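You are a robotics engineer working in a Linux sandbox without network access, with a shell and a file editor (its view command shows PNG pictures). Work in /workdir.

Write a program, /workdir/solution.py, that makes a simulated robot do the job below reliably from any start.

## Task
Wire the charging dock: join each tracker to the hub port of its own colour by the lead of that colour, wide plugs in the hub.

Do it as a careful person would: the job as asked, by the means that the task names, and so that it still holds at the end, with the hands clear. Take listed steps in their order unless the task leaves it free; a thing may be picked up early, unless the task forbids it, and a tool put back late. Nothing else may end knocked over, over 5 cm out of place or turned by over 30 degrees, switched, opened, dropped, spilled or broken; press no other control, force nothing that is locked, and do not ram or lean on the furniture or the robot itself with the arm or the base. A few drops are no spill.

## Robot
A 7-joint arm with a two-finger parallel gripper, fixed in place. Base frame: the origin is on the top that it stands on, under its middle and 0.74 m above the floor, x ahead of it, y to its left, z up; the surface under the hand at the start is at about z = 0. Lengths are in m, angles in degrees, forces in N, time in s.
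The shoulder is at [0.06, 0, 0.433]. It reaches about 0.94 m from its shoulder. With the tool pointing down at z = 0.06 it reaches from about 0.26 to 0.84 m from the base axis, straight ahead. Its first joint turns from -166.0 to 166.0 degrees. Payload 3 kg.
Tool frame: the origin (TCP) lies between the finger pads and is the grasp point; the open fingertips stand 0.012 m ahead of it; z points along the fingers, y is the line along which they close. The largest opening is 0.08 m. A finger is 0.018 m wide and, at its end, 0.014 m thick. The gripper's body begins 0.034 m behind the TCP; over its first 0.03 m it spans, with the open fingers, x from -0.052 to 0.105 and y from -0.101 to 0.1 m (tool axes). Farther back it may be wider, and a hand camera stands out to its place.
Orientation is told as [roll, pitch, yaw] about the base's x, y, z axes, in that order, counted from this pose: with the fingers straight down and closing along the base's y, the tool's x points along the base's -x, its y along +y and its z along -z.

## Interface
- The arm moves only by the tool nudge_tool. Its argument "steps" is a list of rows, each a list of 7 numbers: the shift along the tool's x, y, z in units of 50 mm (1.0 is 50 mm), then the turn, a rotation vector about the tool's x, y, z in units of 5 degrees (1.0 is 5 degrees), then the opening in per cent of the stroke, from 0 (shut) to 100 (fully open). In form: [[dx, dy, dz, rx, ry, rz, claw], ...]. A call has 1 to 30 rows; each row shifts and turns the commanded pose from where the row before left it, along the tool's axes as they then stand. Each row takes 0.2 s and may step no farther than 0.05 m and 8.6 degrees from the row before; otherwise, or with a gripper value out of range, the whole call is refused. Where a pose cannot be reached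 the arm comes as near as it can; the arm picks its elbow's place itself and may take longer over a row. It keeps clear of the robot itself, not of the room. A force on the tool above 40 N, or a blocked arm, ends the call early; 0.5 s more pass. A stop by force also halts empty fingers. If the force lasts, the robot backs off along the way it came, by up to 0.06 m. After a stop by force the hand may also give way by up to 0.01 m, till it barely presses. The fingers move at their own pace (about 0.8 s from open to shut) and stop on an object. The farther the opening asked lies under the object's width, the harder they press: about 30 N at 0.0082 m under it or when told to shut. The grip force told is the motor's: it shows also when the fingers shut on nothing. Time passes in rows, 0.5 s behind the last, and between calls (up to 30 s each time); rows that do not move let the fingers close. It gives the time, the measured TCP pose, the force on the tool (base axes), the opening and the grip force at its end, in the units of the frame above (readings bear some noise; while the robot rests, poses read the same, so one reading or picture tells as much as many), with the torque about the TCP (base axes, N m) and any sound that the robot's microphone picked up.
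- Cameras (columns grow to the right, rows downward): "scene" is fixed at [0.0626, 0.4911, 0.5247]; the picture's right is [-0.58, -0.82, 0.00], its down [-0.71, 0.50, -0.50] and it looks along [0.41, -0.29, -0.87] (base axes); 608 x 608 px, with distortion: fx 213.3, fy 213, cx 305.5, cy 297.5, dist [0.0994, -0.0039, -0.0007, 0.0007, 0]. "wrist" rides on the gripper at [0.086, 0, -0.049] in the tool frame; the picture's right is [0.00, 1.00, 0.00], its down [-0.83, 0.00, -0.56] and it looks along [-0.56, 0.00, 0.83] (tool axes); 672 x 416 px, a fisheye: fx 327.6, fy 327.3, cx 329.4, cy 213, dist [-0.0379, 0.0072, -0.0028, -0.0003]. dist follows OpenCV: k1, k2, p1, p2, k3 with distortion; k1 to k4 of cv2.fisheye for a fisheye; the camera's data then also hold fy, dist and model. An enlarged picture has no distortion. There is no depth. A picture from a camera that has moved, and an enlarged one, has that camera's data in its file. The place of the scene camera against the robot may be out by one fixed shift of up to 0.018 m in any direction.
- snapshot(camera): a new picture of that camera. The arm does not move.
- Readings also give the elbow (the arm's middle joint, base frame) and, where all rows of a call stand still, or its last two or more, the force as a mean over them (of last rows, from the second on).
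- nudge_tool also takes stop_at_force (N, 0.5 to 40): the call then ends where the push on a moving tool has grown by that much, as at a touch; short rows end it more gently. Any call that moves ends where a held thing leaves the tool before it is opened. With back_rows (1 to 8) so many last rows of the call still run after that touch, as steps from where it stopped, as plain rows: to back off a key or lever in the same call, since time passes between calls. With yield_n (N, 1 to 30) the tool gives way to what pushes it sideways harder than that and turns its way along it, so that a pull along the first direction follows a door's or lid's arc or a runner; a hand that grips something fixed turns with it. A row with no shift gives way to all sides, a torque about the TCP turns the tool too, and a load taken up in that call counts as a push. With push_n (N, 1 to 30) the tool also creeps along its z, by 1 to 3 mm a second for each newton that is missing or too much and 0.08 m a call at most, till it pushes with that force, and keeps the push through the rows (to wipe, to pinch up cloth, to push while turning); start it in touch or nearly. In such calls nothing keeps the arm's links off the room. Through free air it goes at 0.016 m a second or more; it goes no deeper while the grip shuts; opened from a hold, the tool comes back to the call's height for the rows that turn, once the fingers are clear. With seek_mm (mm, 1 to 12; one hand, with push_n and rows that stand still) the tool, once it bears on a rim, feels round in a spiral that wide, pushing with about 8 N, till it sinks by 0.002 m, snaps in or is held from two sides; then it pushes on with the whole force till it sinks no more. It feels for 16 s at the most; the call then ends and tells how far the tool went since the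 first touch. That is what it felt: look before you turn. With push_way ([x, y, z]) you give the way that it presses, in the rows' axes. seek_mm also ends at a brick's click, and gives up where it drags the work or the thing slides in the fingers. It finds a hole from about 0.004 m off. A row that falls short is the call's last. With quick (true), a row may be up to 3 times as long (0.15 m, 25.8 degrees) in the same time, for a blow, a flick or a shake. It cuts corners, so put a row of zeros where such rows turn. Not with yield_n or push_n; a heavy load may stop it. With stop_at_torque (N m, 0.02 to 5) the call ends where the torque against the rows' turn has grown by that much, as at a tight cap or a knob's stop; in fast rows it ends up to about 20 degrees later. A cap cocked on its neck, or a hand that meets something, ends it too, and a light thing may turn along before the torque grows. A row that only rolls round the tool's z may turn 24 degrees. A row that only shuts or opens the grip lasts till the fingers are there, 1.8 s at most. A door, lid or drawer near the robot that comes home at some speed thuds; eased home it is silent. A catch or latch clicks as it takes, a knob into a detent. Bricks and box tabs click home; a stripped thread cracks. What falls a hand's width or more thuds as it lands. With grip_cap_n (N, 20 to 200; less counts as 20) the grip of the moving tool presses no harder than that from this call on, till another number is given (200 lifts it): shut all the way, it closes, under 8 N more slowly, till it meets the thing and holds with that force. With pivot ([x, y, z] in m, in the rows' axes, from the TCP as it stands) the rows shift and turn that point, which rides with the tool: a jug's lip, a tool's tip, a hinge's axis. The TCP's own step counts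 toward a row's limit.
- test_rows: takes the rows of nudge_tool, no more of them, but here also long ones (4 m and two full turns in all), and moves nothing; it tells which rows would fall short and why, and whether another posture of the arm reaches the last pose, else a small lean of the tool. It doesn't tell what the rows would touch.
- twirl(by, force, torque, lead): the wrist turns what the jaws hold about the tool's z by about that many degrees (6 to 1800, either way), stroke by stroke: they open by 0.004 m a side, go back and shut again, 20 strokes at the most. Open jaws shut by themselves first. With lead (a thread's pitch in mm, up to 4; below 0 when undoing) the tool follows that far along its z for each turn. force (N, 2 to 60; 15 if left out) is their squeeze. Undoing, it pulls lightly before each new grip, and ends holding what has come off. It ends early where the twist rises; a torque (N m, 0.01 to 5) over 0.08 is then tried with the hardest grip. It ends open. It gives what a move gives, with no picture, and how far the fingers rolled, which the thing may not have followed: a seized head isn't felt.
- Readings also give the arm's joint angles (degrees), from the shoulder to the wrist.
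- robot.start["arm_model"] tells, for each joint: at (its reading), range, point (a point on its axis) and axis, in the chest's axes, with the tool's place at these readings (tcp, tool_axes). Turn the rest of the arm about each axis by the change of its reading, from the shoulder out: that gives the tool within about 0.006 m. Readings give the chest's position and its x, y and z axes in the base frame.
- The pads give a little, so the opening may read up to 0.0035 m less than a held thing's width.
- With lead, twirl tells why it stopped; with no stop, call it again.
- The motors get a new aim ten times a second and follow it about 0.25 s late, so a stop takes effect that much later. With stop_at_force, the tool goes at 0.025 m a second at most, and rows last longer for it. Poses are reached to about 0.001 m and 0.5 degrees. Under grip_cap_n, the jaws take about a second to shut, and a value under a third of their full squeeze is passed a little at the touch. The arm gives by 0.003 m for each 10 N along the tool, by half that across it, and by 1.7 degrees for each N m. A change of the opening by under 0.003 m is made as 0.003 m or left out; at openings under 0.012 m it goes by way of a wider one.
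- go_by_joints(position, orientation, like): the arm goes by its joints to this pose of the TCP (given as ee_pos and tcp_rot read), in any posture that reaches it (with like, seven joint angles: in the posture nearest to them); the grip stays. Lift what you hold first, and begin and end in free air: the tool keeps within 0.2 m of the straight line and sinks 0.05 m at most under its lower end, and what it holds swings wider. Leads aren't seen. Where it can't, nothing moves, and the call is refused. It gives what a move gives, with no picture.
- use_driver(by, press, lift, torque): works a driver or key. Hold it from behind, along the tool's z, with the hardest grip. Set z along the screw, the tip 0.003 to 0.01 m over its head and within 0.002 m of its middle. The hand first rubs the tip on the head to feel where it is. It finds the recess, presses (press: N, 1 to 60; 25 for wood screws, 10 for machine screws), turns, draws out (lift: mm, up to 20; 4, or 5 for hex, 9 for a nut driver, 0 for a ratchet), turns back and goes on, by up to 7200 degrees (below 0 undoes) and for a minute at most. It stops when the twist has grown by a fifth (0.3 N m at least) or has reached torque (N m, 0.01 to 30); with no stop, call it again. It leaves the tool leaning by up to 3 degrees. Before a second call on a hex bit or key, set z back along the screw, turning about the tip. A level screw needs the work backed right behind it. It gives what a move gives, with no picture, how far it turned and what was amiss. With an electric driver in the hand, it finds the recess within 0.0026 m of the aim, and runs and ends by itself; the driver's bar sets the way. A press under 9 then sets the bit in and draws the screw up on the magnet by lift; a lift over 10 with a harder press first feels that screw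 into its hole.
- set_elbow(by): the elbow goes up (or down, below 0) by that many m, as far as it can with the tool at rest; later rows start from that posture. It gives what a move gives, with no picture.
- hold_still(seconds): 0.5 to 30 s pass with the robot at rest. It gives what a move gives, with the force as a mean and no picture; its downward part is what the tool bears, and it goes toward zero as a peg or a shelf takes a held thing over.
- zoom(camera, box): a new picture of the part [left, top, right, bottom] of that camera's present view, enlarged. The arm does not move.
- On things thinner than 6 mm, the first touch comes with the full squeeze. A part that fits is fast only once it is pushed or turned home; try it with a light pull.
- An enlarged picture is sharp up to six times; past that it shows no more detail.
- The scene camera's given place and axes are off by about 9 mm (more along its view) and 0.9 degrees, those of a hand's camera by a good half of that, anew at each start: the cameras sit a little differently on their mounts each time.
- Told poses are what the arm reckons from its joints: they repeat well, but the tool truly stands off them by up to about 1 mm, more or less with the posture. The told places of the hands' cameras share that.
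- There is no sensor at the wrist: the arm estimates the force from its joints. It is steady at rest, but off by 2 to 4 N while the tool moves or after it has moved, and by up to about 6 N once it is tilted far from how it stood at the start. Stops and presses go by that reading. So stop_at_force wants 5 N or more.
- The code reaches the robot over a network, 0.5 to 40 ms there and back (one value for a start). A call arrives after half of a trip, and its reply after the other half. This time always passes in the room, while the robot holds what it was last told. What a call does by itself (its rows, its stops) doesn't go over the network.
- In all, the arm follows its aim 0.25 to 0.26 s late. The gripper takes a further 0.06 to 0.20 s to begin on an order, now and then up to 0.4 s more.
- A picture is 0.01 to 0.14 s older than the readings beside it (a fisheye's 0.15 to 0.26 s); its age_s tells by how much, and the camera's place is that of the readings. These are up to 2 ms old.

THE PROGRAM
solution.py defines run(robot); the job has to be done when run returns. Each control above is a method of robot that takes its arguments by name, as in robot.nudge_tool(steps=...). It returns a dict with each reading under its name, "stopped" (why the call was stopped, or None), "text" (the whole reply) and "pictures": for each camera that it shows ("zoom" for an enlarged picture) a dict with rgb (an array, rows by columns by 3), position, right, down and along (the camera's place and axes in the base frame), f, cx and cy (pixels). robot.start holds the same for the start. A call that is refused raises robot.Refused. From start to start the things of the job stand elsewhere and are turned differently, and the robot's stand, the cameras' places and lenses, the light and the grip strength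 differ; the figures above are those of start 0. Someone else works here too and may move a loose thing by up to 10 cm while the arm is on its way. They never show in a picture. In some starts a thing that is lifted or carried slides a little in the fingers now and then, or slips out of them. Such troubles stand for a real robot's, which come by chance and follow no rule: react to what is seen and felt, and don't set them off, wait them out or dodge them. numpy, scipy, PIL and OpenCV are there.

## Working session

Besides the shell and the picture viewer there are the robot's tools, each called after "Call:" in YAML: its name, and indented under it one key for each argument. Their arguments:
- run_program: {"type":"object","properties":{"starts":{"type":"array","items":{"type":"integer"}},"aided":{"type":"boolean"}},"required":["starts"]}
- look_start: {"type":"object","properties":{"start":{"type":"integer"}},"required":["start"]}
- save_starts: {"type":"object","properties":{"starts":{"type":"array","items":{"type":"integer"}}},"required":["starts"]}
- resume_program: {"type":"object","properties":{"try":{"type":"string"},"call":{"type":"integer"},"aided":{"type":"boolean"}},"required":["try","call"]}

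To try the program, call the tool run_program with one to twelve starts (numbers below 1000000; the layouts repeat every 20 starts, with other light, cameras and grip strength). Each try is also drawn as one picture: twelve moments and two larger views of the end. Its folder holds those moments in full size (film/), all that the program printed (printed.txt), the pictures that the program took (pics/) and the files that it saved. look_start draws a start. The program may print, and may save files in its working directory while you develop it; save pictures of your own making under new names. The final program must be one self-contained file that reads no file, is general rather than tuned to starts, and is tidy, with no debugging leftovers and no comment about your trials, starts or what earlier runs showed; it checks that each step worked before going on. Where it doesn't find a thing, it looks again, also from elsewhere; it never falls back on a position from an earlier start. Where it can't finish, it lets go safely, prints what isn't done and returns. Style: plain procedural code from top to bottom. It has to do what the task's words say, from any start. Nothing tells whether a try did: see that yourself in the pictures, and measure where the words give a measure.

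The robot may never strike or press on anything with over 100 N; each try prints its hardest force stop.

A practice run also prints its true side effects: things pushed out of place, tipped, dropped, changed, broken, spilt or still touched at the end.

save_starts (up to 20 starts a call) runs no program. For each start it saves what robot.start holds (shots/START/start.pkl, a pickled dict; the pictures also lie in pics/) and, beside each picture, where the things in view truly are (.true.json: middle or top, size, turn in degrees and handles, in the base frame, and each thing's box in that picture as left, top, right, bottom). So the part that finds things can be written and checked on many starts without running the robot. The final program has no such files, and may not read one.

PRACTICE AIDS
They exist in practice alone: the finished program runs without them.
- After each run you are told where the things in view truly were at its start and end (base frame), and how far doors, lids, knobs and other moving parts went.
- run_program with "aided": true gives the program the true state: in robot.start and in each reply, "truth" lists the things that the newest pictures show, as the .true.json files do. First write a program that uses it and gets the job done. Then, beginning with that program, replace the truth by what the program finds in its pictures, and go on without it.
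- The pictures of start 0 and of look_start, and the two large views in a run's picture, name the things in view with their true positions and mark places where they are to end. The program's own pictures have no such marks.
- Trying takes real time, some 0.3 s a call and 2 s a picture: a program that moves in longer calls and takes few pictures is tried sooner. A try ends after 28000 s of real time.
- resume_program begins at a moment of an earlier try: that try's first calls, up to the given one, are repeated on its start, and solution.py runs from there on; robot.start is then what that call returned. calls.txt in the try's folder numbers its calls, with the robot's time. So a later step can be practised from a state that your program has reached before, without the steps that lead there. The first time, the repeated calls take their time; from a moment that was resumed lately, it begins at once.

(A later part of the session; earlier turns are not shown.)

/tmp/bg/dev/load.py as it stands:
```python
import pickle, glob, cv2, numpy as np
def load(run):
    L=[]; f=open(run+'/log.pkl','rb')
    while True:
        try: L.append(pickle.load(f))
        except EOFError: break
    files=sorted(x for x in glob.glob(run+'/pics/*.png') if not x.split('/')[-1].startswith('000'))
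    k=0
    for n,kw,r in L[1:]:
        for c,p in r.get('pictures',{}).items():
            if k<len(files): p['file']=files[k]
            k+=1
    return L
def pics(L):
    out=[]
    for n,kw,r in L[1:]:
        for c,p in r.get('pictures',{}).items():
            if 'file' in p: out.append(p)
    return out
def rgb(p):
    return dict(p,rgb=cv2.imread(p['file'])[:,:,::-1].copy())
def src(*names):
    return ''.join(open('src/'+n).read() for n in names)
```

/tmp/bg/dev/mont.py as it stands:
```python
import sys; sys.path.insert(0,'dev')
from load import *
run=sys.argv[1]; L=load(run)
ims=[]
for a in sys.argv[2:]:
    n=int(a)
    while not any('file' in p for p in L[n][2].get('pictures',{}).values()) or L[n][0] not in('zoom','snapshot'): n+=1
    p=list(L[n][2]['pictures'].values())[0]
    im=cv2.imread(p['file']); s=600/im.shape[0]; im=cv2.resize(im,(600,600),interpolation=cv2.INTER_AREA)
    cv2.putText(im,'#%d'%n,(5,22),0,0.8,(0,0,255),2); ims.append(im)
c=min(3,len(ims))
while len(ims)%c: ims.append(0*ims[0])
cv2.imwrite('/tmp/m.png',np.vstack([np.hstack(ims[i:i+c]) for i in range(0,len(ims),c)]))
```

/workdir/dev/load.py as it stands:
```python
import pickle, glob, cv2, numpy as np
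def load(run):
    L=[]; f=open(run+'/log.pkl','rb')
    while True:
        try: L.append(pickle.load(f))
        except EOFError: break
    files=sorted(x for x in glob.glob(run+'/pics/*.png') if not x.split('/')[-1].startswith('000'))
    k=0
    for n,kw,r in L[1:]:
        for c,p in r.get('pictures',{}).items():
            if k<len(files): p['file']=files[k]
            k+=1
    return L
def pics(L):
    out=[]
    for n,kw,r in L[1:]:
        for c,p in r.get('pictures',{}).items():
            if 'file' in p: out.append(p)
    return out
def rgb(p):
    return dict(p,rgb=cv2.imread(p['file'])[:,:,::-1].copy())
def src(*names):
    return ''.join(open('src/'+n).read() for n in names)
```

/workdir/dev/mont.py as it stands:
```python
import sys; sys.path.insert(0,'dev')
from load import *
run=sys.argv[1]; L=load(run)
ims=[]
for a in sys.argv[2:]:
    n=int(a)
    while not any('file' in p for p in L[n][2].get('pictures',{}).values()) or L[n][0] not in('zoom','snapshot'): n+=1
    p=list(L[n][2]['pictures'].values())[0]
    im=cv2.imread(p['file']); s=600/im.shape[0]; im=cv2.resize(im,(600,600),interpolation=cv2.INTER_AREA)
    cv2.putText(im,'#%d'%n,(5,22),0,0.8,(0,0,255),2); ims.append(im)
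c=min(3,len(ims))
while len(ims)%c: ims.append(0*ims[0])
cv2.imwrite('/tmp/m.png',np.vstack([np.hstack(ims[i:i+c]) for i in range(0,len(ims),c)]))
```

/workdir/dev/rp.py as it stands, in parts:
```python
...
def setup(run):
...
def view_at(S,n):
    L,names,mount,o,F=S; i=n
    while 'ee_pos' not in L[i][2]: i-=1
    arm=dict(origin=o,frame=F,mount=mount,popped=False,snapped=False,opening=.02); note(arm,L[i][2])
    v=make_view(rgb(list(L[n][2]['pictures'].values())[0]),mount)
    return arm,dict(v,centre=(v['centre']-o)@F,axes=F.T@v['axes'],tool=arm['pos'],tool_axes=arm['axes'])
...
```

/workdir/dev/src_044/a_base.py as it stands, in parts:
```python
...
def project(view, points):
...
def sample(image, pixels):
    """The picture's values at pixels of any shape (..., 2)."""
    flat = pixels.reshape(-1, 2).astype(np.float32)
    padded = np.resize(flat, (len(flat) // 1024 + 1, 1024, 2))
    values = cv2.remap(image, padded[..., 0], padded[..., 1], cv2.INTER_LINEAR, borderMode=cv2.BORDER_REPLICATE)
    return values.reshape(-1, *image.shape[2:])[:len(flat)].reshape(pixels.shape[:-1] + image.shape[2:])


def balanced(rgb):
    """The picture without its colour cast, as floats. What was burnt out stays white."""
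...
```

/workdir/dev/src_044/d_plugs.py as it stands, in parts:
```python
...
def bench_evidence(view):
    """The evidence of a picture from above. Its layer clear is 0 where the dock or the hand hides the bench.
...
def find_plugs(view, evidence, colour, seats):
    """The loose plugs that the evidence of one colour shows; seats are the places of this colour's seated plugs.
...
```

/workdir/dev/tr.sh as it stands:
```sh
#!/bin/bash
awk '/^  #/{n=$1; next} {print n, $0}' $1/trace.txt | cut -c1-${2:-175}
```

```bash
cd /workdir; python3 dev/mont.py runs/047_start264 18 40 56 102 118 133; cp /tmp/m.png /tmp/m1.png; python3 dev/mont.py runs/047_start264 249 257 266 276 304 338;  cp /tmp/m.png /tmp/m2.png; dev/tr.sh runs/047_start264 150 | awk '{n=substr($1,2)+0} (n>=240 && n<=312)||(n>=376&&n<=400)||(n>=100&&n<=116)' 
```

```text
#100 survey [('rw', 0.9, 203, 61, -17), ('rn', 0.87, 145, 79, -17), ('yw', 0.75, 67, 67, 53), ('yn', 0.53, 19, 44, 59), ('gw', 0.7, -37, 59, 41), ('bw
#102 ===== green wide 0.97 [-36.5  59.6] 41 False 0.36
#103 grip body at -3 tilt 7 turn 10 roll -8 open 26 run-in 14 out [0. 0.] price 2.50 refused 0
#116 survey [('rw', 0.89, 203, 61, -17), ('rn', 0.86, 145, 79, -17), ('yw', 0.76, 50, 74, 60), ('yn', 0.7, 14, 53, 72), ('gw', 0.7, -53, 56, 43), ('bw
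#241 in hand wide 0.61 [ -0.5   1.3   0.  -11.2   0.   -0. ] 0.67 [ -0.4   1.3   0.7 -15.1 -34.    0.1]
#243 seek snap -0.7 [-0.0001, -0.0066, 0.0013]
#247 seat red wide 0.69 [-0.7 -2.1  0.  11.8]
#249 ===== white wide 0.7 [-226.6  140.2] 26 False 0.27
#250 grip collar at -23 tilt 7 turn 0 roll 0 open 12 run-in -2 out [-14.  28.] price 0.50 refused 0
#258 in hand wide 0.5 [ -1.5   0.2   0.  -36.6   0.  159.3] 0.65 [ -1.2  -1.2   2.6 -31.    7.4 -30. ]
#258 in hand narrow 0.44 [  0.6   0.7   0.  -29.2   0.  130.8] 0.49 [  0.7  -1.    2.4 -32.7  22.4  75.2]
#260 press False True 0.005 [1.8, 32.1, 3.0]
#261 short 4.5
#262 press False False 0.0053 [0.2, 1.9, 1.4]
#266 seat white wide 0.19 [  0.1   2.    0.  -14.9]
#272 survey [('yw', 0.7, -16, 116, 47), ('yn', 0.64, -24, 95, 39), ('gw', 0.66, -32, 70, 51), ('ww', 0.63, 27, 24, 23), ('wn', 0.66, -250, 79, -69)]
#274 seat white wide 0.17 [   2.8   -9.2    0.  -222.4]
#276 ===== white wide 0.91 [26.7 22.6] 26 False 0.33
#277 grip any at -12 tilt 7 turn 0 roll -8 open 22 run-in 0 out [0. 3.] price 3.52 refused 0
#282 put down [-155.  100.] 17
#292 survey [('yw', 0.7, -18, 115, 48), ('yn', 0.7, -25, 93, 40), ('gw', 0.7, -33, 68, 51), ('ww', 0.7, -168, 100, 41), ('wn', 0.64, -259, 91, -67)]
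#294 ===== white wide 0.85 [-160.8   99.8] 40 False 0.19
#295 grip collar at -23 tilt 7 turn 0 roll 0 open 22 run-in 23 out [0. 0.] price 1.28 refused 0
#299 take failed 0.3 0.0077
#304 ===== white wide 0.91 [-161.8   93. ] 41 False 0.46
#305 grip collar at -23 tilt 7 turn 0 roll 0 open 12 run-in -2 out [0. 0.] price 2.85 refused 0
#312 in hand wide 0.4 [ -1.6   4.7   0.  -35.4   0.   62.6] 0.63 [   -0.7     1.2     6.6   -48.2   -45.6 -1029.5]
#312 in hand narrow 0.39 [   0.4    2.     0.   -46.5    0.  -175.5] 0.46 [  -0.3   -3.    13.8  -10.5   80.1 -733. ]
#376 ===== green wide 0.96 [-151.8  119.6] 29 False 0.35
#377 grip collar at -23 tilt 7 turn 0 roll 0 open 12 run-in -2 out [-26.  45.] price 4.06 refused 0
#385 in hand wide 0.53 [ -2.7   0.8   0.  -78.1   0.  136.1] 0.58 [ -2.5  -0.2   1.5 -74.6  22.7 101.3]
#387 press False False 0.0055 [1.7, 2.0, -2.5]
#387 short 5.9
#389 in hand wide 0.61 [  0.4   3.9   0.    7.4   0.  -64.6] 0.69 [  0.1   4.6  -1.1  -3.  -38.6  -5.7]
#391 press False False 0.0055 [1.6, 0.8, 0.5]
#391 short 10.2
#393 in hand wide 0.55 [  0.2  -1.2   0.    8.1   0.  -56.5] 0.66 [ -0.3   0.   -1.6  -8.5 -77.2  30.6]
#395 seek  9.2 [-0.0002, -0.0001, -0.0014]
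#397 press False True 0.005 [1.5, 2.3, 0.9]
#398 short -15.5
#400 put down [-200.  120.] 17
```

View /tmp/m1.png

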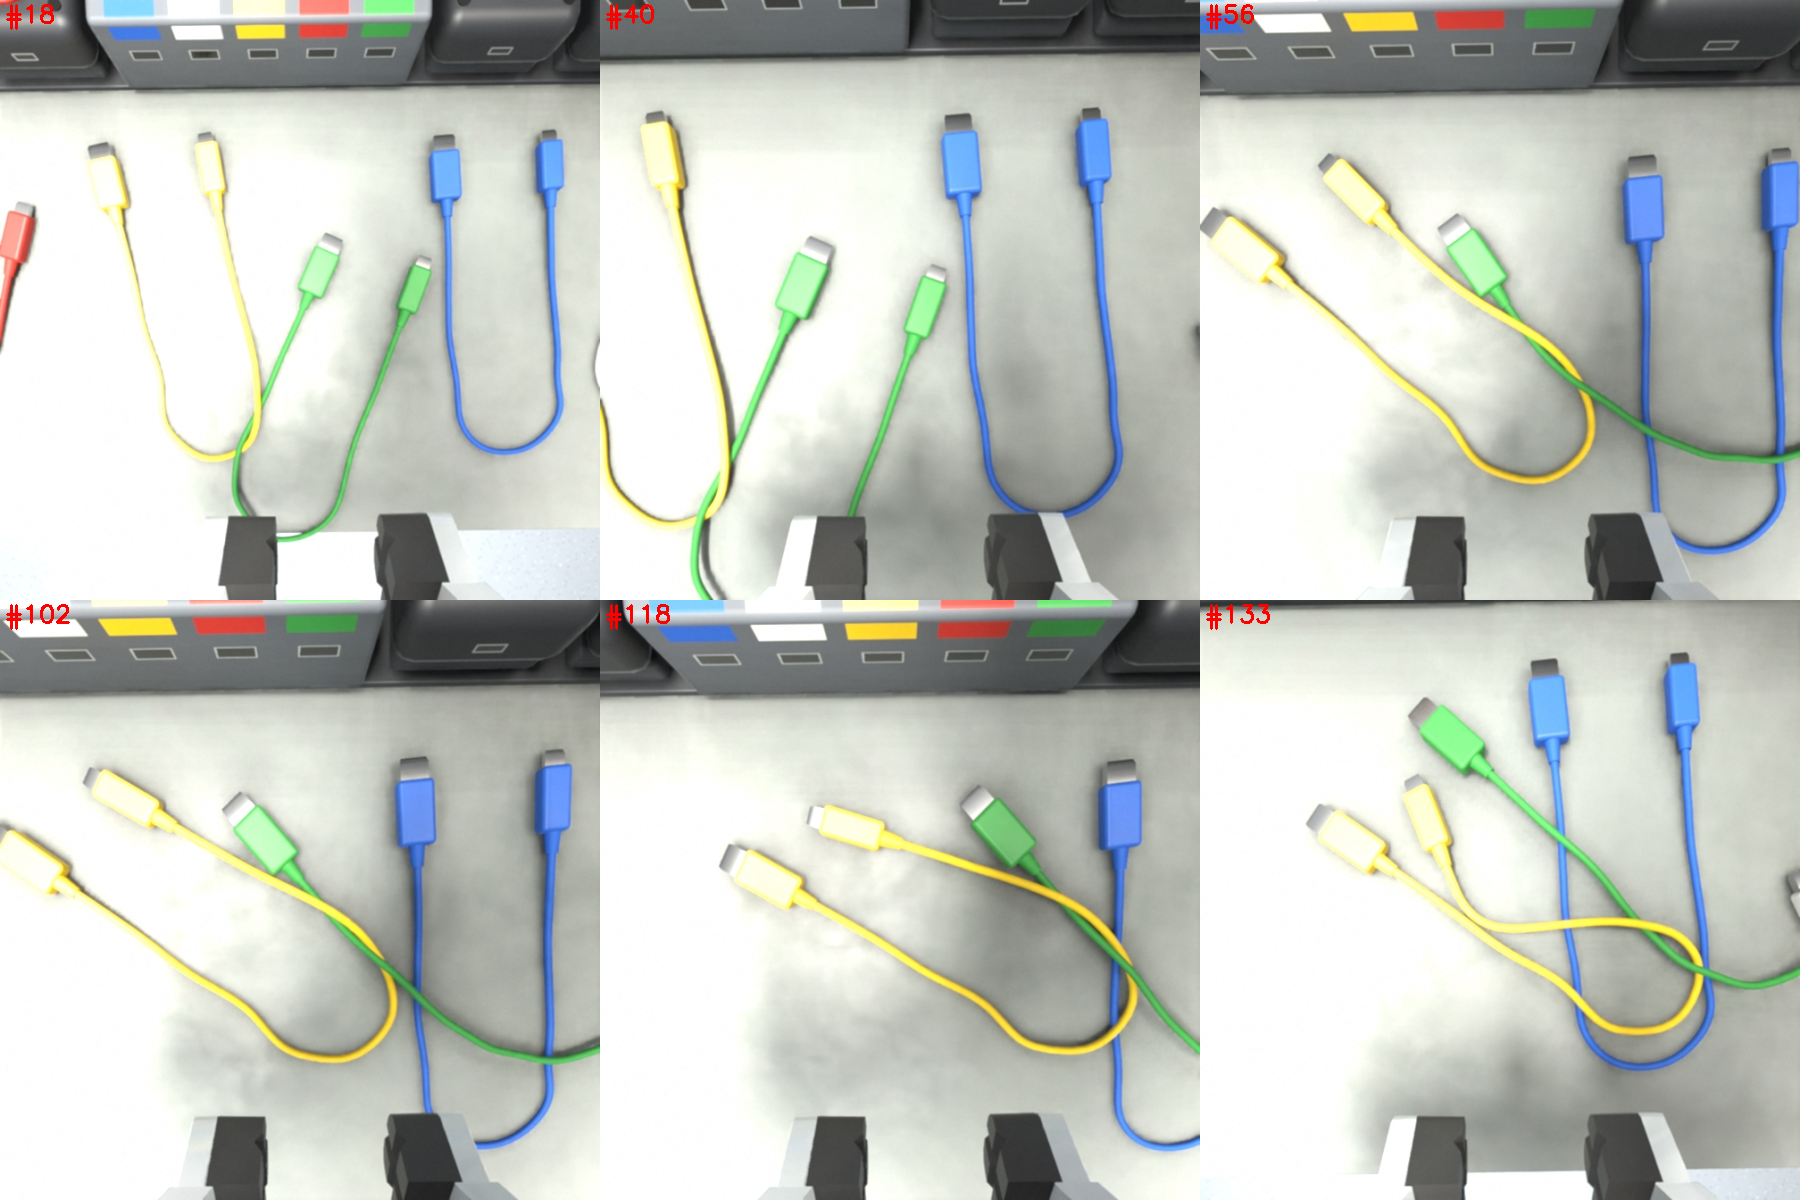

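View /tmp/m2.png

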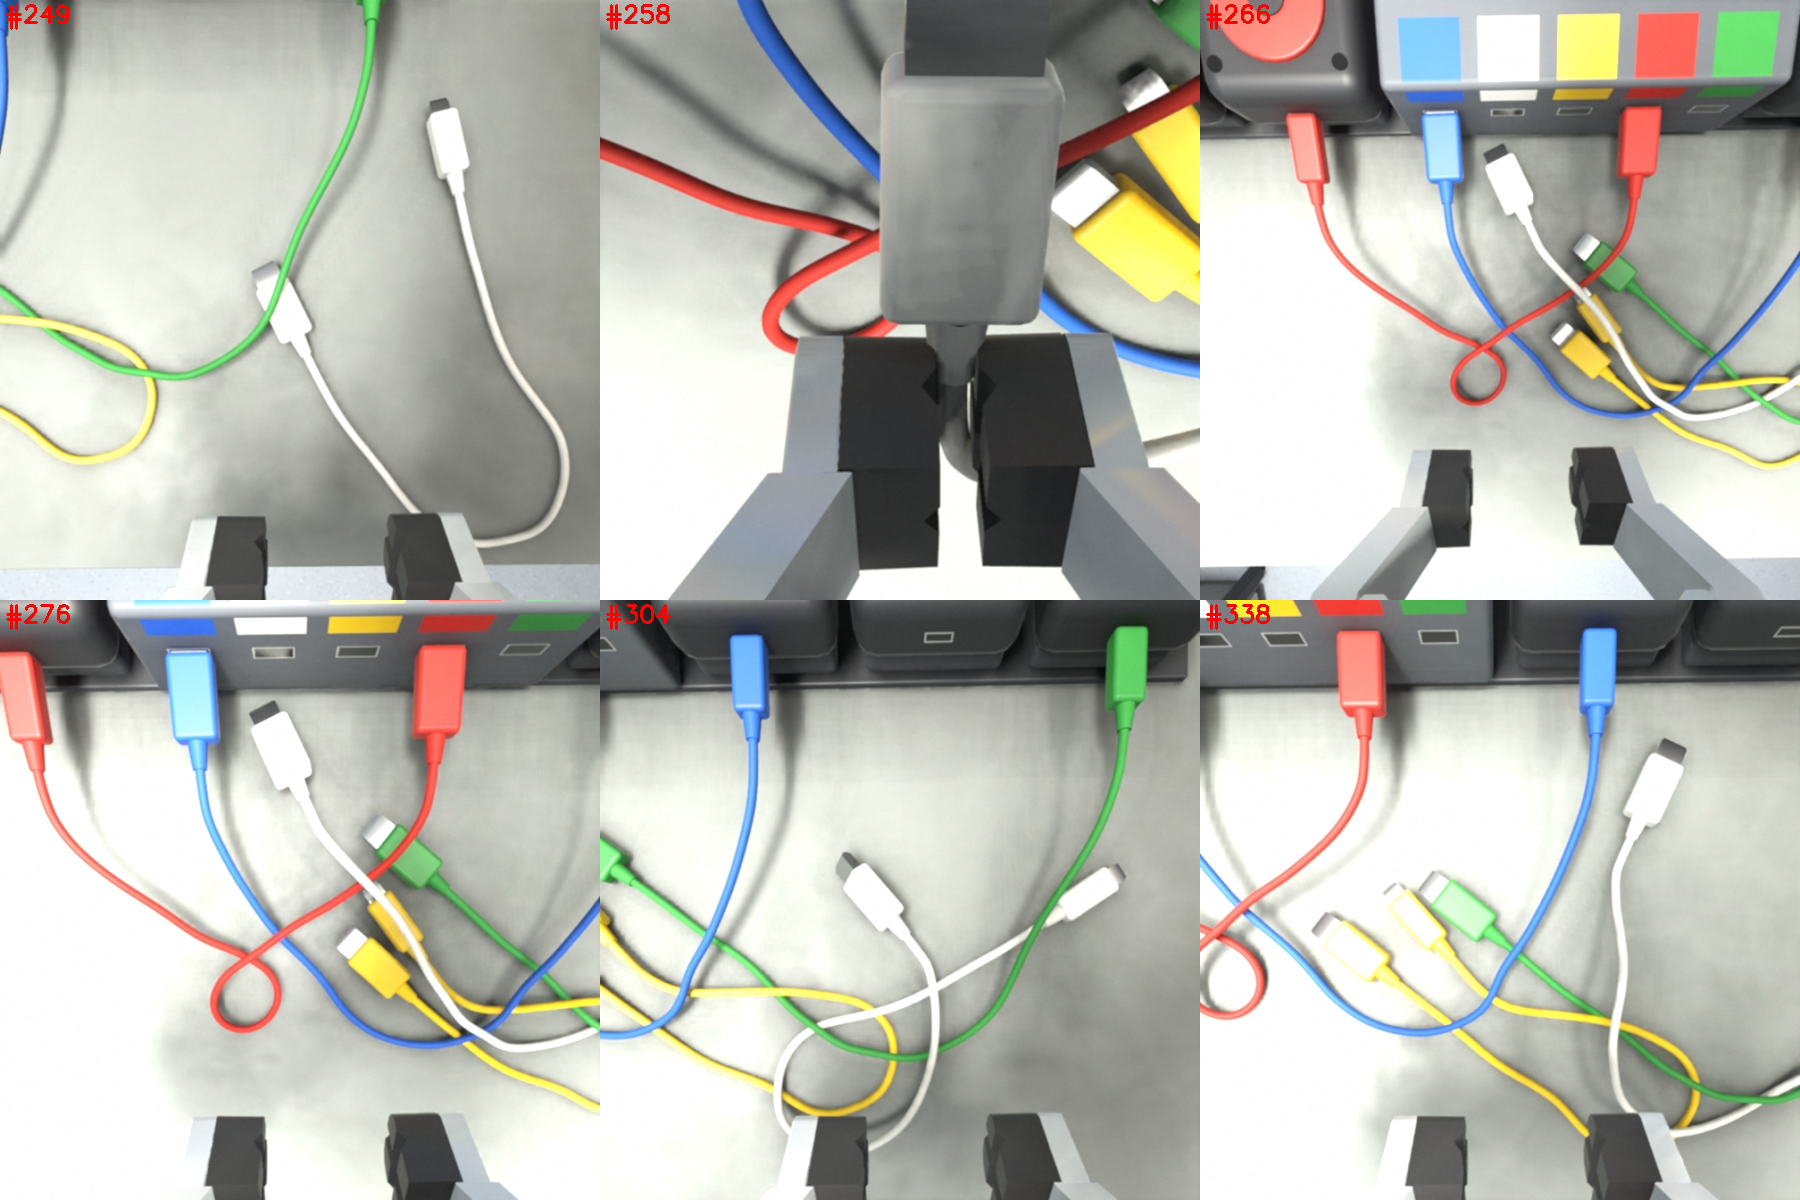

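```bash
cd /workdir; awk '/^  #/{n=substr($1,2)+0} (n>=86 && n<=111) || (n>=249 && n<=266)|| (n>=305 && n<=320)' runs/047_start264/trace.txt | sed 's/\[[-0-9, ]*\] *\([a-z]*\)/\1/' | cut -c1-190; for r in 041 042; do dev/tr.sh runs/${r}_start264 220 | grep "survey\|=====" | head -8; done
```

```text
  #86 zoom {'camera': 'wrist', 'box': }
===== green wide 0.98 [-28.8  70.3] 37 False 0.35
  #87 test_rows every row is in reach
grip any at 10 tilt 30 turn 0 roll 0 open 22 run-in 0 out [0. 0.] price 5.02 refused 0
  #88 130.8 [0.3488, 0.3411, 0.0572] [0.0, 29.8, 126.6] F [1.9, -0.7, 0.7] w 0.0226 0.0 
  #89 133.1 [0.3498, 0.3402, 0.0173] [-0.2, 29.9, 126.3] F [3.0, -1.5, 6.1] w 0.0226 0.1 
  #90 134.2 [0.3504, 0.3416, 0.0171] [-0.2, 30.1, 126.2] F [3.6, -0.7, 6.0] w 0.0151 34.0 
  #91 test_rows every row is in reach
put down [-200.   80.] 0
  #92 135.5 [0.343, 0.3404, 0.0898] [0.0, 29.9, 125.2] F [1.8, -3.2, -0.5] w 0.0 26.8 stopped in row 5: the held thing left the tool; the commanded pose is now the measured one
  #93 136.6 [0.3431, 0.3402, 0.0894] [0.0, 29.9, 125.2] F [2.6, -1.9, 0.1] w 0.0221 0.1 
  #94 138.6 [0.3419, 0.3476, 0.0905] [-0.1, 29.9, 125.1] F [0.8, -0.4, -0.7] w 0.0259 0.2 
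  #95 140.5 [0.1423, 0.464, 0.1855] [-0.3, 29.0, 89.8] F [0.4, -2.1, 0.8] w 0.0259 0.0 
  #96 zoom {'camera': 'wrist', 'box': }
  #97 143.1 [0.3554, 0.4641, 0.1846] [0.1, 29.0, 90.1] F [0.4, -0.5, 0.3] w 0.0259 0.1 
  #98 zoom {'camera': 'wrist', 'box': }
  #99 145.7 [0.5649, 0.4633, 0.1838] [0.1, 29.0, 90.1] F [1.5, -2.1, -0.3] w 0.0259 0.0 
  #100 zoom {'camera': 'wrist', 'box': }
survey [('rw', 0.9, 203, 61, -17), ('rn', 0.87, 145, 79, -17), ('yw', 0.75, 67, 67, 53), ('yn', 0.53, 19, 44, 59), ('gw', 0.7, -37, 59, 41), ('bw', 0.7, -102, 49, 5), ('bn', 0.7, -163, 45, 5
  #101 148.7 [0.3211, 0.412, 0.1318] [0.1, 22.9, 89.9] F [1.5, -2.1, -0.1] w 0.0259 0.1 
  #102 zoom {'camera': 'wrist', 'box': }
===== green wide 0.97 [-36.5  59.6] 41 False 0.36
  #103 test_rows every row is in reach
grip body at -3 tilt 7 turn 10 roll -8 open 26 run-in 14 out [0. 0.] price 2.50 refused 0
  #104 152.4 [0.3444, 0.3277, 0.0574] [8.1, 6.9, 141.7] F [1.0, -1.3, 0.9] w 0.0259 0.1 
  #105 154.7 [0.3447, 0.3273, 0.0182] [8.0, 6.8, 141.7] F [1.6, 0.3, 4.7] w 0.0259 0.1 
  #106 155.8 [0.3354, 0.3377, 0.0188] [8.1, 6.9, 141.7] F [2.6, -2.0, 1.2] w 0.0259 0.1 
  #107 156.9 [0.3355, 0.3377, 0.0187] [8.1, 6.9, 141.7] F [3.0, -1.3, 0.9] w 0.0149 34.0 
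  #108 158.3 [0.3344, 0.3368, 0.0904] [7.7, 7.4, 138.5] F [2.2, -0.3, -0.5] w 0.0 26.5 stopped in row 5: the held thing left the tool; the commanded pose is now the measured one
  #109 159.4 [0.3345, 0.337, 0.0904] [7.7, 7.4, 138.5] F [2.2, -0.3, -0.4] w 0.012 0.1 
  #110 161.3 [0.3332, 0.3409, 0.09] [7.7, 7.4, 138.5] F [1.3, -0.7, 0.4] w 0.0259 0.0 
  #111 163.6 [0.1423, 0.4642, 0.1852] [-0.1, 29.0, 89.8] F [0.2, -1.3, -1.1] w 0.0259 0.1 
  #249 zoom {'camera': 'wrist', 'box': }
===== white wide 0.7 [-226.6  140.2] 26 False 0.27
  #250 test_rows every row is in reach
grip collar at -23 tilt 7 turn 0 roll 0 open 12 run-in -2 out [-14.  28.] price 0.50 refused 0
  #251 376.5 [0.1367, 0.4385, 0.057] [0.0, 6.8, 116.0] F [0.8, -0.2, 0.5] w 0.012 0.0 
  #252 378.9 [0.1369, 0.4375, 0.0131] [0.0, 6.9, 116.0] F [1.1, -2.2, 4.1] w 0.012 0.1 
  #253 379.7 [0.1372, 0.4368, 0.013] [0.0, 6.7, 116.0] F [-1.8, 1.4, 3.7] w 0.012 0.1 
  #254 380.6 [0.1382, 0.4361, 0.0131] [0.1, 7.2, 115.9] F [-0.3, 0.8, 3.2] w 0.0046 33.7 
  #255 383.1 [0.1235, 0.4648, 0.0241] [0.2, 7.3, 116.0] F [1.3, 0.0, 0.8] w 0.0046 34.4 
  #256 test_rows every row is in reach
  #257 388.4 [0.4044, 0.3519, 0.0894] [0.3, 7.2, 90.0] F [0.0, -0.4, 1.0] w 0.0043 34.3 
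  #258 zoom {'camera': 'wrist', 'box': }
in hand wide 0.5 [ -1.5   0.2   0.  -36.6   0.  159.3] 0.65 [ -1.2  -1.2   2.6 -31.    7.4 -30. ]
in hand narrow 0.44 [  0.6   0.7   0.  -29.2   0.  130.8] 0.49 [  0.7  -1.    2.4 -32.7  22.4  75.2]
  #259 393.7 [0.4037, 0.3246, 0.0388] [-1.5, 9.1, 91.2] F [0.8, 0.2, 0.1] w 0.0043 33.7 
  #260 395.8 [0.4038, 0.3184, 0.0421] [-2.0, 11.3, 91.8] F [1.8, 32.1, 3.0] w 0.005 34.7 
press False True 0.005 [1.8, 32.1, 3.0]
  #261 396.6 [0.4035, 0.3184, 0.042] [-2.1, 11.4, 91.8] F [1.5, 0.7, -0.2] w 0.005 34.0 
short 4.5
  #262 398.8 [0.4031, 0.3179, 0.046] [-2.4, 12.3, 92.3] F [0.2, 1.9, 1.4] w 0.0053 34.5 stopped in row 6: the force on the tool changed by as much as was asked; the commanded pose now lies o
press False False 0.0053 [0.2, 1.9, 1.4]
  #263 399.7 [0.403, 0.3178, 0.0459] [-2.4, 12.4, 92.3] F [0.2, -0.8, 0.8] w 0.0122 0.1 
  #264 401.6 [0.403, 0.3223, 0.0898] [-2.5, 12.3, 92.3] F [0.6, -0.8, -0.5] w 0.0264 0.0 
  #265 403.5 [0.4043, 0.3933, 0.1322] [-0.1, 22.1, 89.9] F [1.4, -1.0, -0.6] w 0.0264 0.0 
  #266 zoom {'camera': 'wrist', 'box': }
seat white wide 0.19 [  0.1   2.    0.  -14.9]
  #305 test_rows every row is in reach
grip collar at -23 tilt 7 turn 0 roll 0 open 12 run-in -2 out [0. 0.] price 2.85 refused 0
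  #306 464.1 [0.1956, 0.3873, 0.0566] [0.0, 7.0, 130.7] F [2.1, -0.4, 0.6] w 0.0127 0.0 
  #307 466.4 [0.1959, 0.3867, 0.0136] [0.0, 7.0, 130.6] F [1.1, -0.1, 1.4] w 0.0127 0.0 
  #308 467.1 [0.1975, 0.3853, 0.0135] [-0.1, 7.0, 130.6] F [0.9, -0.6, 0.5] w 0.0127 0.0 
  #309 468.1 [0.1973, 0.3853, 0.0145] [-0.1, 7.0, 130.6] F [0.8, -0.1, 0.8] w 0.0053 34.5 
  #310 test_rows every row is in reach
  #311 472.8 [0.4046, 0.3534, 0.0909] [0.0, 6.9, 90.1] F [0.9, -0.2, 0.3] w 0.0053 34.1 
  #312 zoom {'camera': 'wrist', 'box': }
in hand wide 0.4 [ -1.6   4.7   0.  -35.4   0.   62.6] 0.63 [   -0.7     1.2     6.6   -48.2   -45.6 -1029.5]
in hand narrow 0.39 [   0.4    2.     0.   -46.5    0.  -175.5] 0.46 [  -0.3   -3.    13.8  -10.5   80.1 -733. ]
  #313 test_rows every row is in reach
put down [-140.  100.] 17
  #314 477.7 [0.2278, 0.3974, 0.0575] [-0.1, 7.0, 107.1] F [1.4, -1.4, 0.0] w 0.0053 34.1 
  #315 480.4 [0.2277, 0.3974, 0.0162] [-0.1, 7.0, 107.1] F [1.1, -1.4, 1.9] w 0.0053 33.9 stopped in row 9: the force on the tool changed by as much as was asked; the commanded pose now lies
  #316 481.3 [0.2272, 0.3974, 0.0161] [-0.2, 7.0, 107.1] F [0.8, -0.8, 3.4] w 0.0221 0.1 
  #317 483.4 [0.2273, 0.4013, 0.09] [0.2, 7.2, 107.1] F [1.6, -1.1, 0.3] w 0.0262 0.0 
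  #318 485.0 [0.2272, 0.4437, 0.1224] [-0.3, 32.1, 89.5] F [0.7, -3.4, -1.0] w 0.0262 0.1 
  #319 zoom {'camera': 'wrist', 'box': }
  #320 487.0 [0.1506, 0.4273, 0.1264] [0.1, 27.8, 90.0] F [0.7, -0.8, -1.5] w 0.0262 0.1 
#20 survey [('rw', 0.91, 203, 64, -17), ('rn', 0.89, 146, 81, -17), ('yw', 0.81, 92, 53, 13), ('yn', 0.53, 32, 49, 9), ('gw', 0.7, -28, 103, -25), ('gn', 0.7, -83, 113, -20), ('bw', 0.7, -100, 50, 5), ('bn', 0.7, -160, 4
#22 ===== white wide 0.71 [-243.7   24.8] -19 False 0.24
#34 ===== green narrow 0.98 [-83. 112.] -20 False -0.47
#57 survey [('rw', 0.91, 204, 62, -18), ('rn', 0.89, 147, 80, -17), ('yw', 0.76, 74, 65, 48), ('yn', 0.7, 24, 41, 45), ('gw', 0.7, -28, 71, 36), ('bw', 0.7, -101, 50, 5), ('bn', 0.7, -160, 46, 4), ('ww', 0.7, -225, 139, 
#59 ===== green wide 0.98 [-28.6  70.4] 35 False 0.34
#65 ===== green wide 0.98 [-28.5  70.3] 37 False 0.34
#71 ===== green wide 0.68 [-29.1  71. ] -142 False 0.06
#90 ===== yellow narrow 0.74 [40.9 19.3] 91 False -0.11
#20 survey [('rw', 0.91, 203, 63, -17), ('rn', 0.89, 146, 80, -17), ('yw', 0.79, 91, 52, 13), ('yn', 0.71, 32, 44, 11), ('gw', 0.7, -29, 103, -24), ('gn', 0.7, -85, 113, -20), ('bw', 0.7, -102, 49, 5), ('bn', 0.7, -163, 
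#22 ===== white wide 0.78 [-243.5   25.4] -19 False 0.31
#34 ===== green narrow 0.97 [-84.1 112.5] -20 False -0.51
#57 survey [('rw', 0.91, 203, 62, -18), ('rn', 0.88, 146, 80, -17), ('yw', 0.74, 74, 64, 48), ('yn', 0.7, 25, 40, 45), ('gw', 0.7, -28, 71, 35), ('bw', 0.7, -101, 49, 5), ('bn', 0.7, -161, 45, 5), ('ww', 0.7, -227, 139, 
#59 ===== green wide 0.98 [-27.2  71.8] 35 False 0.35
#65 ===== green wide 0.98 [-27.5  70.8] 37 False 0.34
#71 ===== green wide 0.98 [-27.7  71. ] 38 False 0.54
#85 ===== green wide 0.96 [-201.9   56.6] -14 False 0.45
```

```bash
cd /workdir; cat dev/rp.py; sed -n 1,12p runs/047_start264/trace.txt | cut -c1-200 | grep -v "^  #"; grep "^calibration" runs/047_start264/trace.txt
```

```text
"""Replay the grip planning on a real run's pictures: rp.py RUN call...  (call = the zoom before '=====')"""
import sys,re,glob; sys.path.insert(0,'dev')
from load import *
np.set_printoptions(suppress=True,linewidth=200,legacy='1.25')
exec(''.join(open(f).read() for f in sorted(glob.glob('src/[a-z]_*.py'))))
PORTS={('green','wide'):-0.058,('red','wide'):-0.029,('yellow','wide'):0,('white','wide'):0.029,('blue','wide'):0.058,('green','narrow'):-0.262,('white','narrow'):-0.19,('blue','narrow'):-0.118,('red','narrow'):0.118,('yellow','narrow'):0.19}
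in_reach=lambda *a:True
def setup(run):
    L=load(run); names={}; n=0
    for l in open(run+'/trace.txt'):
        m=re.match(r'\s+#(\d+)',l)
        if m: n=int(m[1])
        if l.startswith('=====') and 'proud' not in l: names[n]=tuple(l.split()[1:3])
        if l.startswith('calibration'): g=re.findall(r'\[(.*?)\]',l); mount=np.array(g[0].split(),float)/1000; o=np.array(g[1].split(),float)/1000
    if len(mount)==7: mount=mount[:6]+[0,0,0.18*mount[6],0,0,0]
    return L,names,mount,np.r_[o[:2],0],spin(UP*o[3])
def view_at(S,n):
    L,names,mount,o,F=S; i=n
    while 'ee_pos' not in L[i][2]: i-=1
    arm=dict(origin=o,frame=F,mount=mount,popped=False,snapped=False,opening=.02); note(arm,L[i][2])
    v=make_view(rgb(list(L[n][2]['pictures'].values())[0]),mount)
    return arm,dict(v,centre=(v['centre']-o)@F,axes=F.T@v['axes'],tool=arm['pos'],tool_axes=arm['axes'])
def truth_at(S,n):
    T={}
    for f,kw,r in S[0][:n+1]:
        for t in r.get('truth',[]): T[t['name']]=t
    return {(k.split()[1],k.split()[0]):((np.array(t['centre'])-S[3])@S[4],np.radians(t['yaw']+90),t['tilt']) for k,t in T.items() if k.endswith('plug')}
def bench_at(S,n):
    T=truth_at(S,n); seated={k for k,t in T.items() if t[0][2]>.025 and t[0][1]<.022}
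    return dict(waiting=None,curl=1,ports=PORTS,seated=seated,proud=set(),tries=dict.fromkeys(PORTS,1),missed={k:[] for k in PORTS},map={c:np.zeros(MAP_SHAPE,np.float32) for c in COLOURS},
        plugs=[dict(colour=k[0],kind=k[1],pose=np.r_[t[0][:2],LYING_Z,t[1]],score=1,wideness=.3 if k[1]=='wide' else -.3,**{'on edge':False}) for k,t in T.items() if k not in seated])
if __name__=='__main__':
    ims=[]
    for a in sys.argv[1:]:
        if a.startswith('runs'): S=setup(a); continue
        n=int(a); arm,view=view_at(S,n); bench=bench_at(S,n); ev=bench_evidence(view); c,k=S[1][n]
        for cc in COLOURS:
            if missing(bench,cc): update_plugs(bench,view,ev,cc)
        plug=[p for p in bench['plugs'] if (p['colour'],p['kind'])==(c,k)][0]
        keep={}; _c=clutter_round
        def clutter_round(*a): keep['c']=_c(*a); keep['cord']=a[-1]; return keep['c']
        print(n,c,k,end=' '); g=plan_grip(arm,bench,plug,view,ev); clutter_round=_c; low,w,air=keep['c'][:3]
        im=view['rgb'][:,:,::-1].copy()
        def dots(P,col,r=1):
            for p in project(view,P): cv2.circle(im,tuple(np.clip(p,-999,9999).astype(int).tolist()),r,col,-1)
        for wt,col in ((LOOSE,(255,255,0)),(THICK,(0,128,255)),(TIED,(255,0,255))): dots(lying(low[w==wt]),col,2)
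        dots(hanging(air),(0,0,0),1); dots(keep['cord'],(0,255,255),2)
        if g:
            for t,col in ((g['tip']+g['run-in'],(255,255,255)),(g['tip'],(0,0,255))):
                for s in (-1,1):
                    Q=np.array([(x,s*(g['opening']/2+y),0) for x,y in ((-.009,0),(.009,0),(.009,.014),(-.009,.014))])@g['axes'].T+t
                    cv2.polylines(im,[project(view,Q).astype(np.int32)],True,col,2)
        cv2.putText(im,'#%d %s %s'%(n,c,k),(5,26),0,0.9,(0,0,255),2); ims.append(cv2.resize(im,(560,560),interpolation=cv2.INTER_AREA))
    c=min(3,len(ims))
    while len(ims)%c: ims.append(0*ims[0])
    cv2.imwrite('/tmp/m.png',np.vstack([np.hstack(ims[i:i+c]) for i in range(0,len(ims),c)]))
calibration [-6.41  7.41  1.26 -5.52  6.03 21.44] [374.79 273.4   -0.14  -5.82] 0.22 [120, 54, 30, 164, 180]
calibration [-6.41  7.41  1.26 -5.52  6.03 21.44] [374.79 273.4   -0.14  -5.82] 0.22 [120, 54, 30, 164, 180]
calibration [-5.97  7.2   1.27 -5.77  4.66 18.85] [374.69 273.26  -0.03  -1.94] 0.29 [130, 54, 30, 184, 204, 20, 38]
```

```bash
cd /workdir; for r in runs/043_* runs/047_* runs/042_start264; do echo -n "${r:5} "; grep "^calibration" $r/trace.txt | tail -1 | cut -c12-; done; cat > /tmp/y.py <<'E'
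import sys; sys.path.insert(0,'dev')
exec(open('dev/rp.py').read().split("if __name__")[0])
S=setup('runs/047_start264'); ims=[]
for n in (16,18):
    arm,v=view_at(S,n); ev=bench_evidence(v)
    print(n,[(p['colour'],round(p['score'],2),(p['pose'][:2]*1000).round(),round(p['wideness'],2)) for c in ('yellow',) for p in find_plugs(v,ev,c,[])])
    ims.append(np.hstack([v['rgb'][:,:,::-1],np.repeat((np.clip(ev['yellow'],0,1)*255).astype(np.uint8)[...,None],3,2),np.clip(balanced(v['rgb']),0,255).astype(np.uint8)[:,:,::-1]]))
    for P in ([.032,.044,.009],[.091,.052,.009],[.06,.05,0]):
        px=project(v,np.array(P)); print(P,sample(v['rgb'],px),sample(balanced(v['rgb']),px),sample(ev['yellow'],px))
cv2.imwrite('/tmp/m.png',cv2.resize(np.vstack(ims),None,fx=.75,fy=.75,interpolation=cv2.INTER_AREA)); print(v['rgb'].shape)
E
python3 /tmp/y.py
```

```text
043_start305  [ 3.61  0.45 -1.49 -1.07  9.31 -2.21] [375.3  272.19   0.42  -1.04] 0.39 [60, 60, 54, 204, 204, 44, 36]
043_start306  [-0.05 -1.03 -2.61 -6.97 -3.65  1.79] [323.79 221.77   0.23  -0.86] 0.38 [60, 60, 60, 204, 204, 26, 38]
043_start307  [-2.19  1.88  5.02 -2.82 -5.12  3.7 ] [375.43 269.89   0.09  -1.26] 0.29 [60, 58, 60, 204, 204, 26, 36]
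043_start309  [-7.24  0.55 -0.59  2.57 14.26 12.94] [274.17 220.39   0.86  -2.6 ] 0.42 [60, 60, 78, 204, 204, 26, 38]
043_start310  [ 0.32 -2.82  0.46  0.41  1.78  2.37] [373.83 270.44   0.63  -1.84] 0.32 [60, 60, 64, 204, 204, 28, 36]
043_start313  [-2.07  3.53 -0.88  3.58  1.21 -4.8 ] [374.91 271.77   0.09   0.  ] 0.3 [60, 60, 70, 204, 204, 40, 38]
043_start316  [-2.12  0.94 -1.32 -6.47  8.72 -0.68] [375.65 270.33   0.62  -0.14] 0.35 [60, 60, 62, 204, 200, 38, 38]
043_start317  [  2.45   6.1    1.    -5.11   4.93 -14.86] [373.97 271.42  -0.25  -1.14] 0.22 [60, 60, 60, 204, 204, 42, 36]
043_start319  [ -2.17  -1.94   4.77 -10.96  -8.59   6.53] [375.59 271.13   1.48  -3.58] 0.33 [60, 58, 64, 204, 202, 0, 38]
043_start320  [-4.57  1.32  4.04  3.32  2.79  3.25] [275.04 271.58   0.45  -1.21] 0.29 [60, 60, 74, 204, 204, 24, 38]
043_start324  [ -3.28  -3.08  -4.69   2.74  -3.35 -11.6 ] [373.71 271.9    0.02   4.96] 0.25 [60, 60, 76, 192, 206, 40, 42]
043_start344  [ -2.55  -0.65 -15.61  -0.88   4.19 -15.34] [374.62 271.22   0.95   0.63] 0.26 [60, 42, 66, 204, 216, 46, 50]
047_start264  [-5.97  7.2   1.27 -5.77  4.66 18.85] [374.69 273.26  -0.03  -1.94] 0.29 [130, 54, 30, 184, 204, 20, 38]
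047_start330  [-0.95  4.12 -2.08 -2.97  6.96 12.44] [374.25 271.23  -0.18  -0.17] 0.15 [60, 60, 60, 200, 200, 40, 36]
047_start342  [ 0.6   4.27 -7.88 17.75 -1.2  -7.58] [274.93 269.83   0.2   -1.  ] 0.26 [60, 60, 64, 204, 212, 34, 40]
047_start351  [-2.54  2.47  5.43 -9.05 -2.73 -3.41] [374.72 270.59   0.16   2.42] 0.33 [60, 60, 60, 204, 204, 26, 36]
047_start352  [ 0.82  7.71 -0.1   8.16 -1.09  0.48] [375.1  271.62   0.23  -0.51] 0.31 [60, 60, 60, 204, 204, 40, 36]
047_start356  [ -3.13  -2.36  -5.11  -0.63  -6.8  -10.78] [375.06 270.65  -0.07   2.98] 0.33 [60, 60, 74, 204, 206, 38, 38]
047_start360  [ 0.07 -0.99 -1.   -3.15 12.91 11.39] [275.21 270.13   0.01  -0.4 ] 0.23 [60, 60, 60, 204, 204, 28, 36]
047_start363  [ 4.11 -1.4   1.46 -3.25  4.21 -2.2 ] [325.82 220.44   0.21   0.2 ] 0.27 [60, 60, 60, 204, 204, 28, 36]
047_start369  [-0.2   3.44  5.49 -1.53 -9.14  0.38] [275.94 220.15  -0.82  -0.84] 0.34 [60, 60, 60, 202, 204, 24, 36]
047_start370  [-2.59  0.8   5.9  -4.74 -9.    1.71] [375.49 271.72  -0.5    0.66] 0.25 [60, 60, 60, 204, 204, 26, 38]
047_start377  [-1.11 -3.68  4.91  0.65  9.66  3.42] [375.22 270.28   0.31  -0.82] 0.22 [60, 60, 64, 204, 204, 40, 36]
047_start378  [ 0.44 -1.96 -3.47  6.35 -4.07  4.  ] [375.12 270.72   0.84  -1.98] 0.21 [60, 60, 62, 204, 204, 42, 40]
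042_start264  [-6.15  5.83  2.39 -5.27  3.59 16.83] [374.74 271.77  -0.22  -2.06] 0.23 [132, 60, 62, 184, 198, 28, 38]
16 []
[0.032, 0.044, 0.009] [255 255 254] [255. 255. 255.] 0.0
[0.091, 0.052, 0.009] [255 255 253] [255. 255. 255.] 0.0
[0.06, 0.05, 0] [255 255 254] [255.  254.5 255. ] 0.0
18 []
[0.032, 0.044, 0.009] [255 255 238] [255.      255.      249.24786] 0.0
[0.091, 0.052, 0.009] [255 255 252] [255. 255. 255.] 0.0
[0.06, 0.05, 0] [255 255 255] [255. 255. 255.] 0.0
(672, 672, 3)
```

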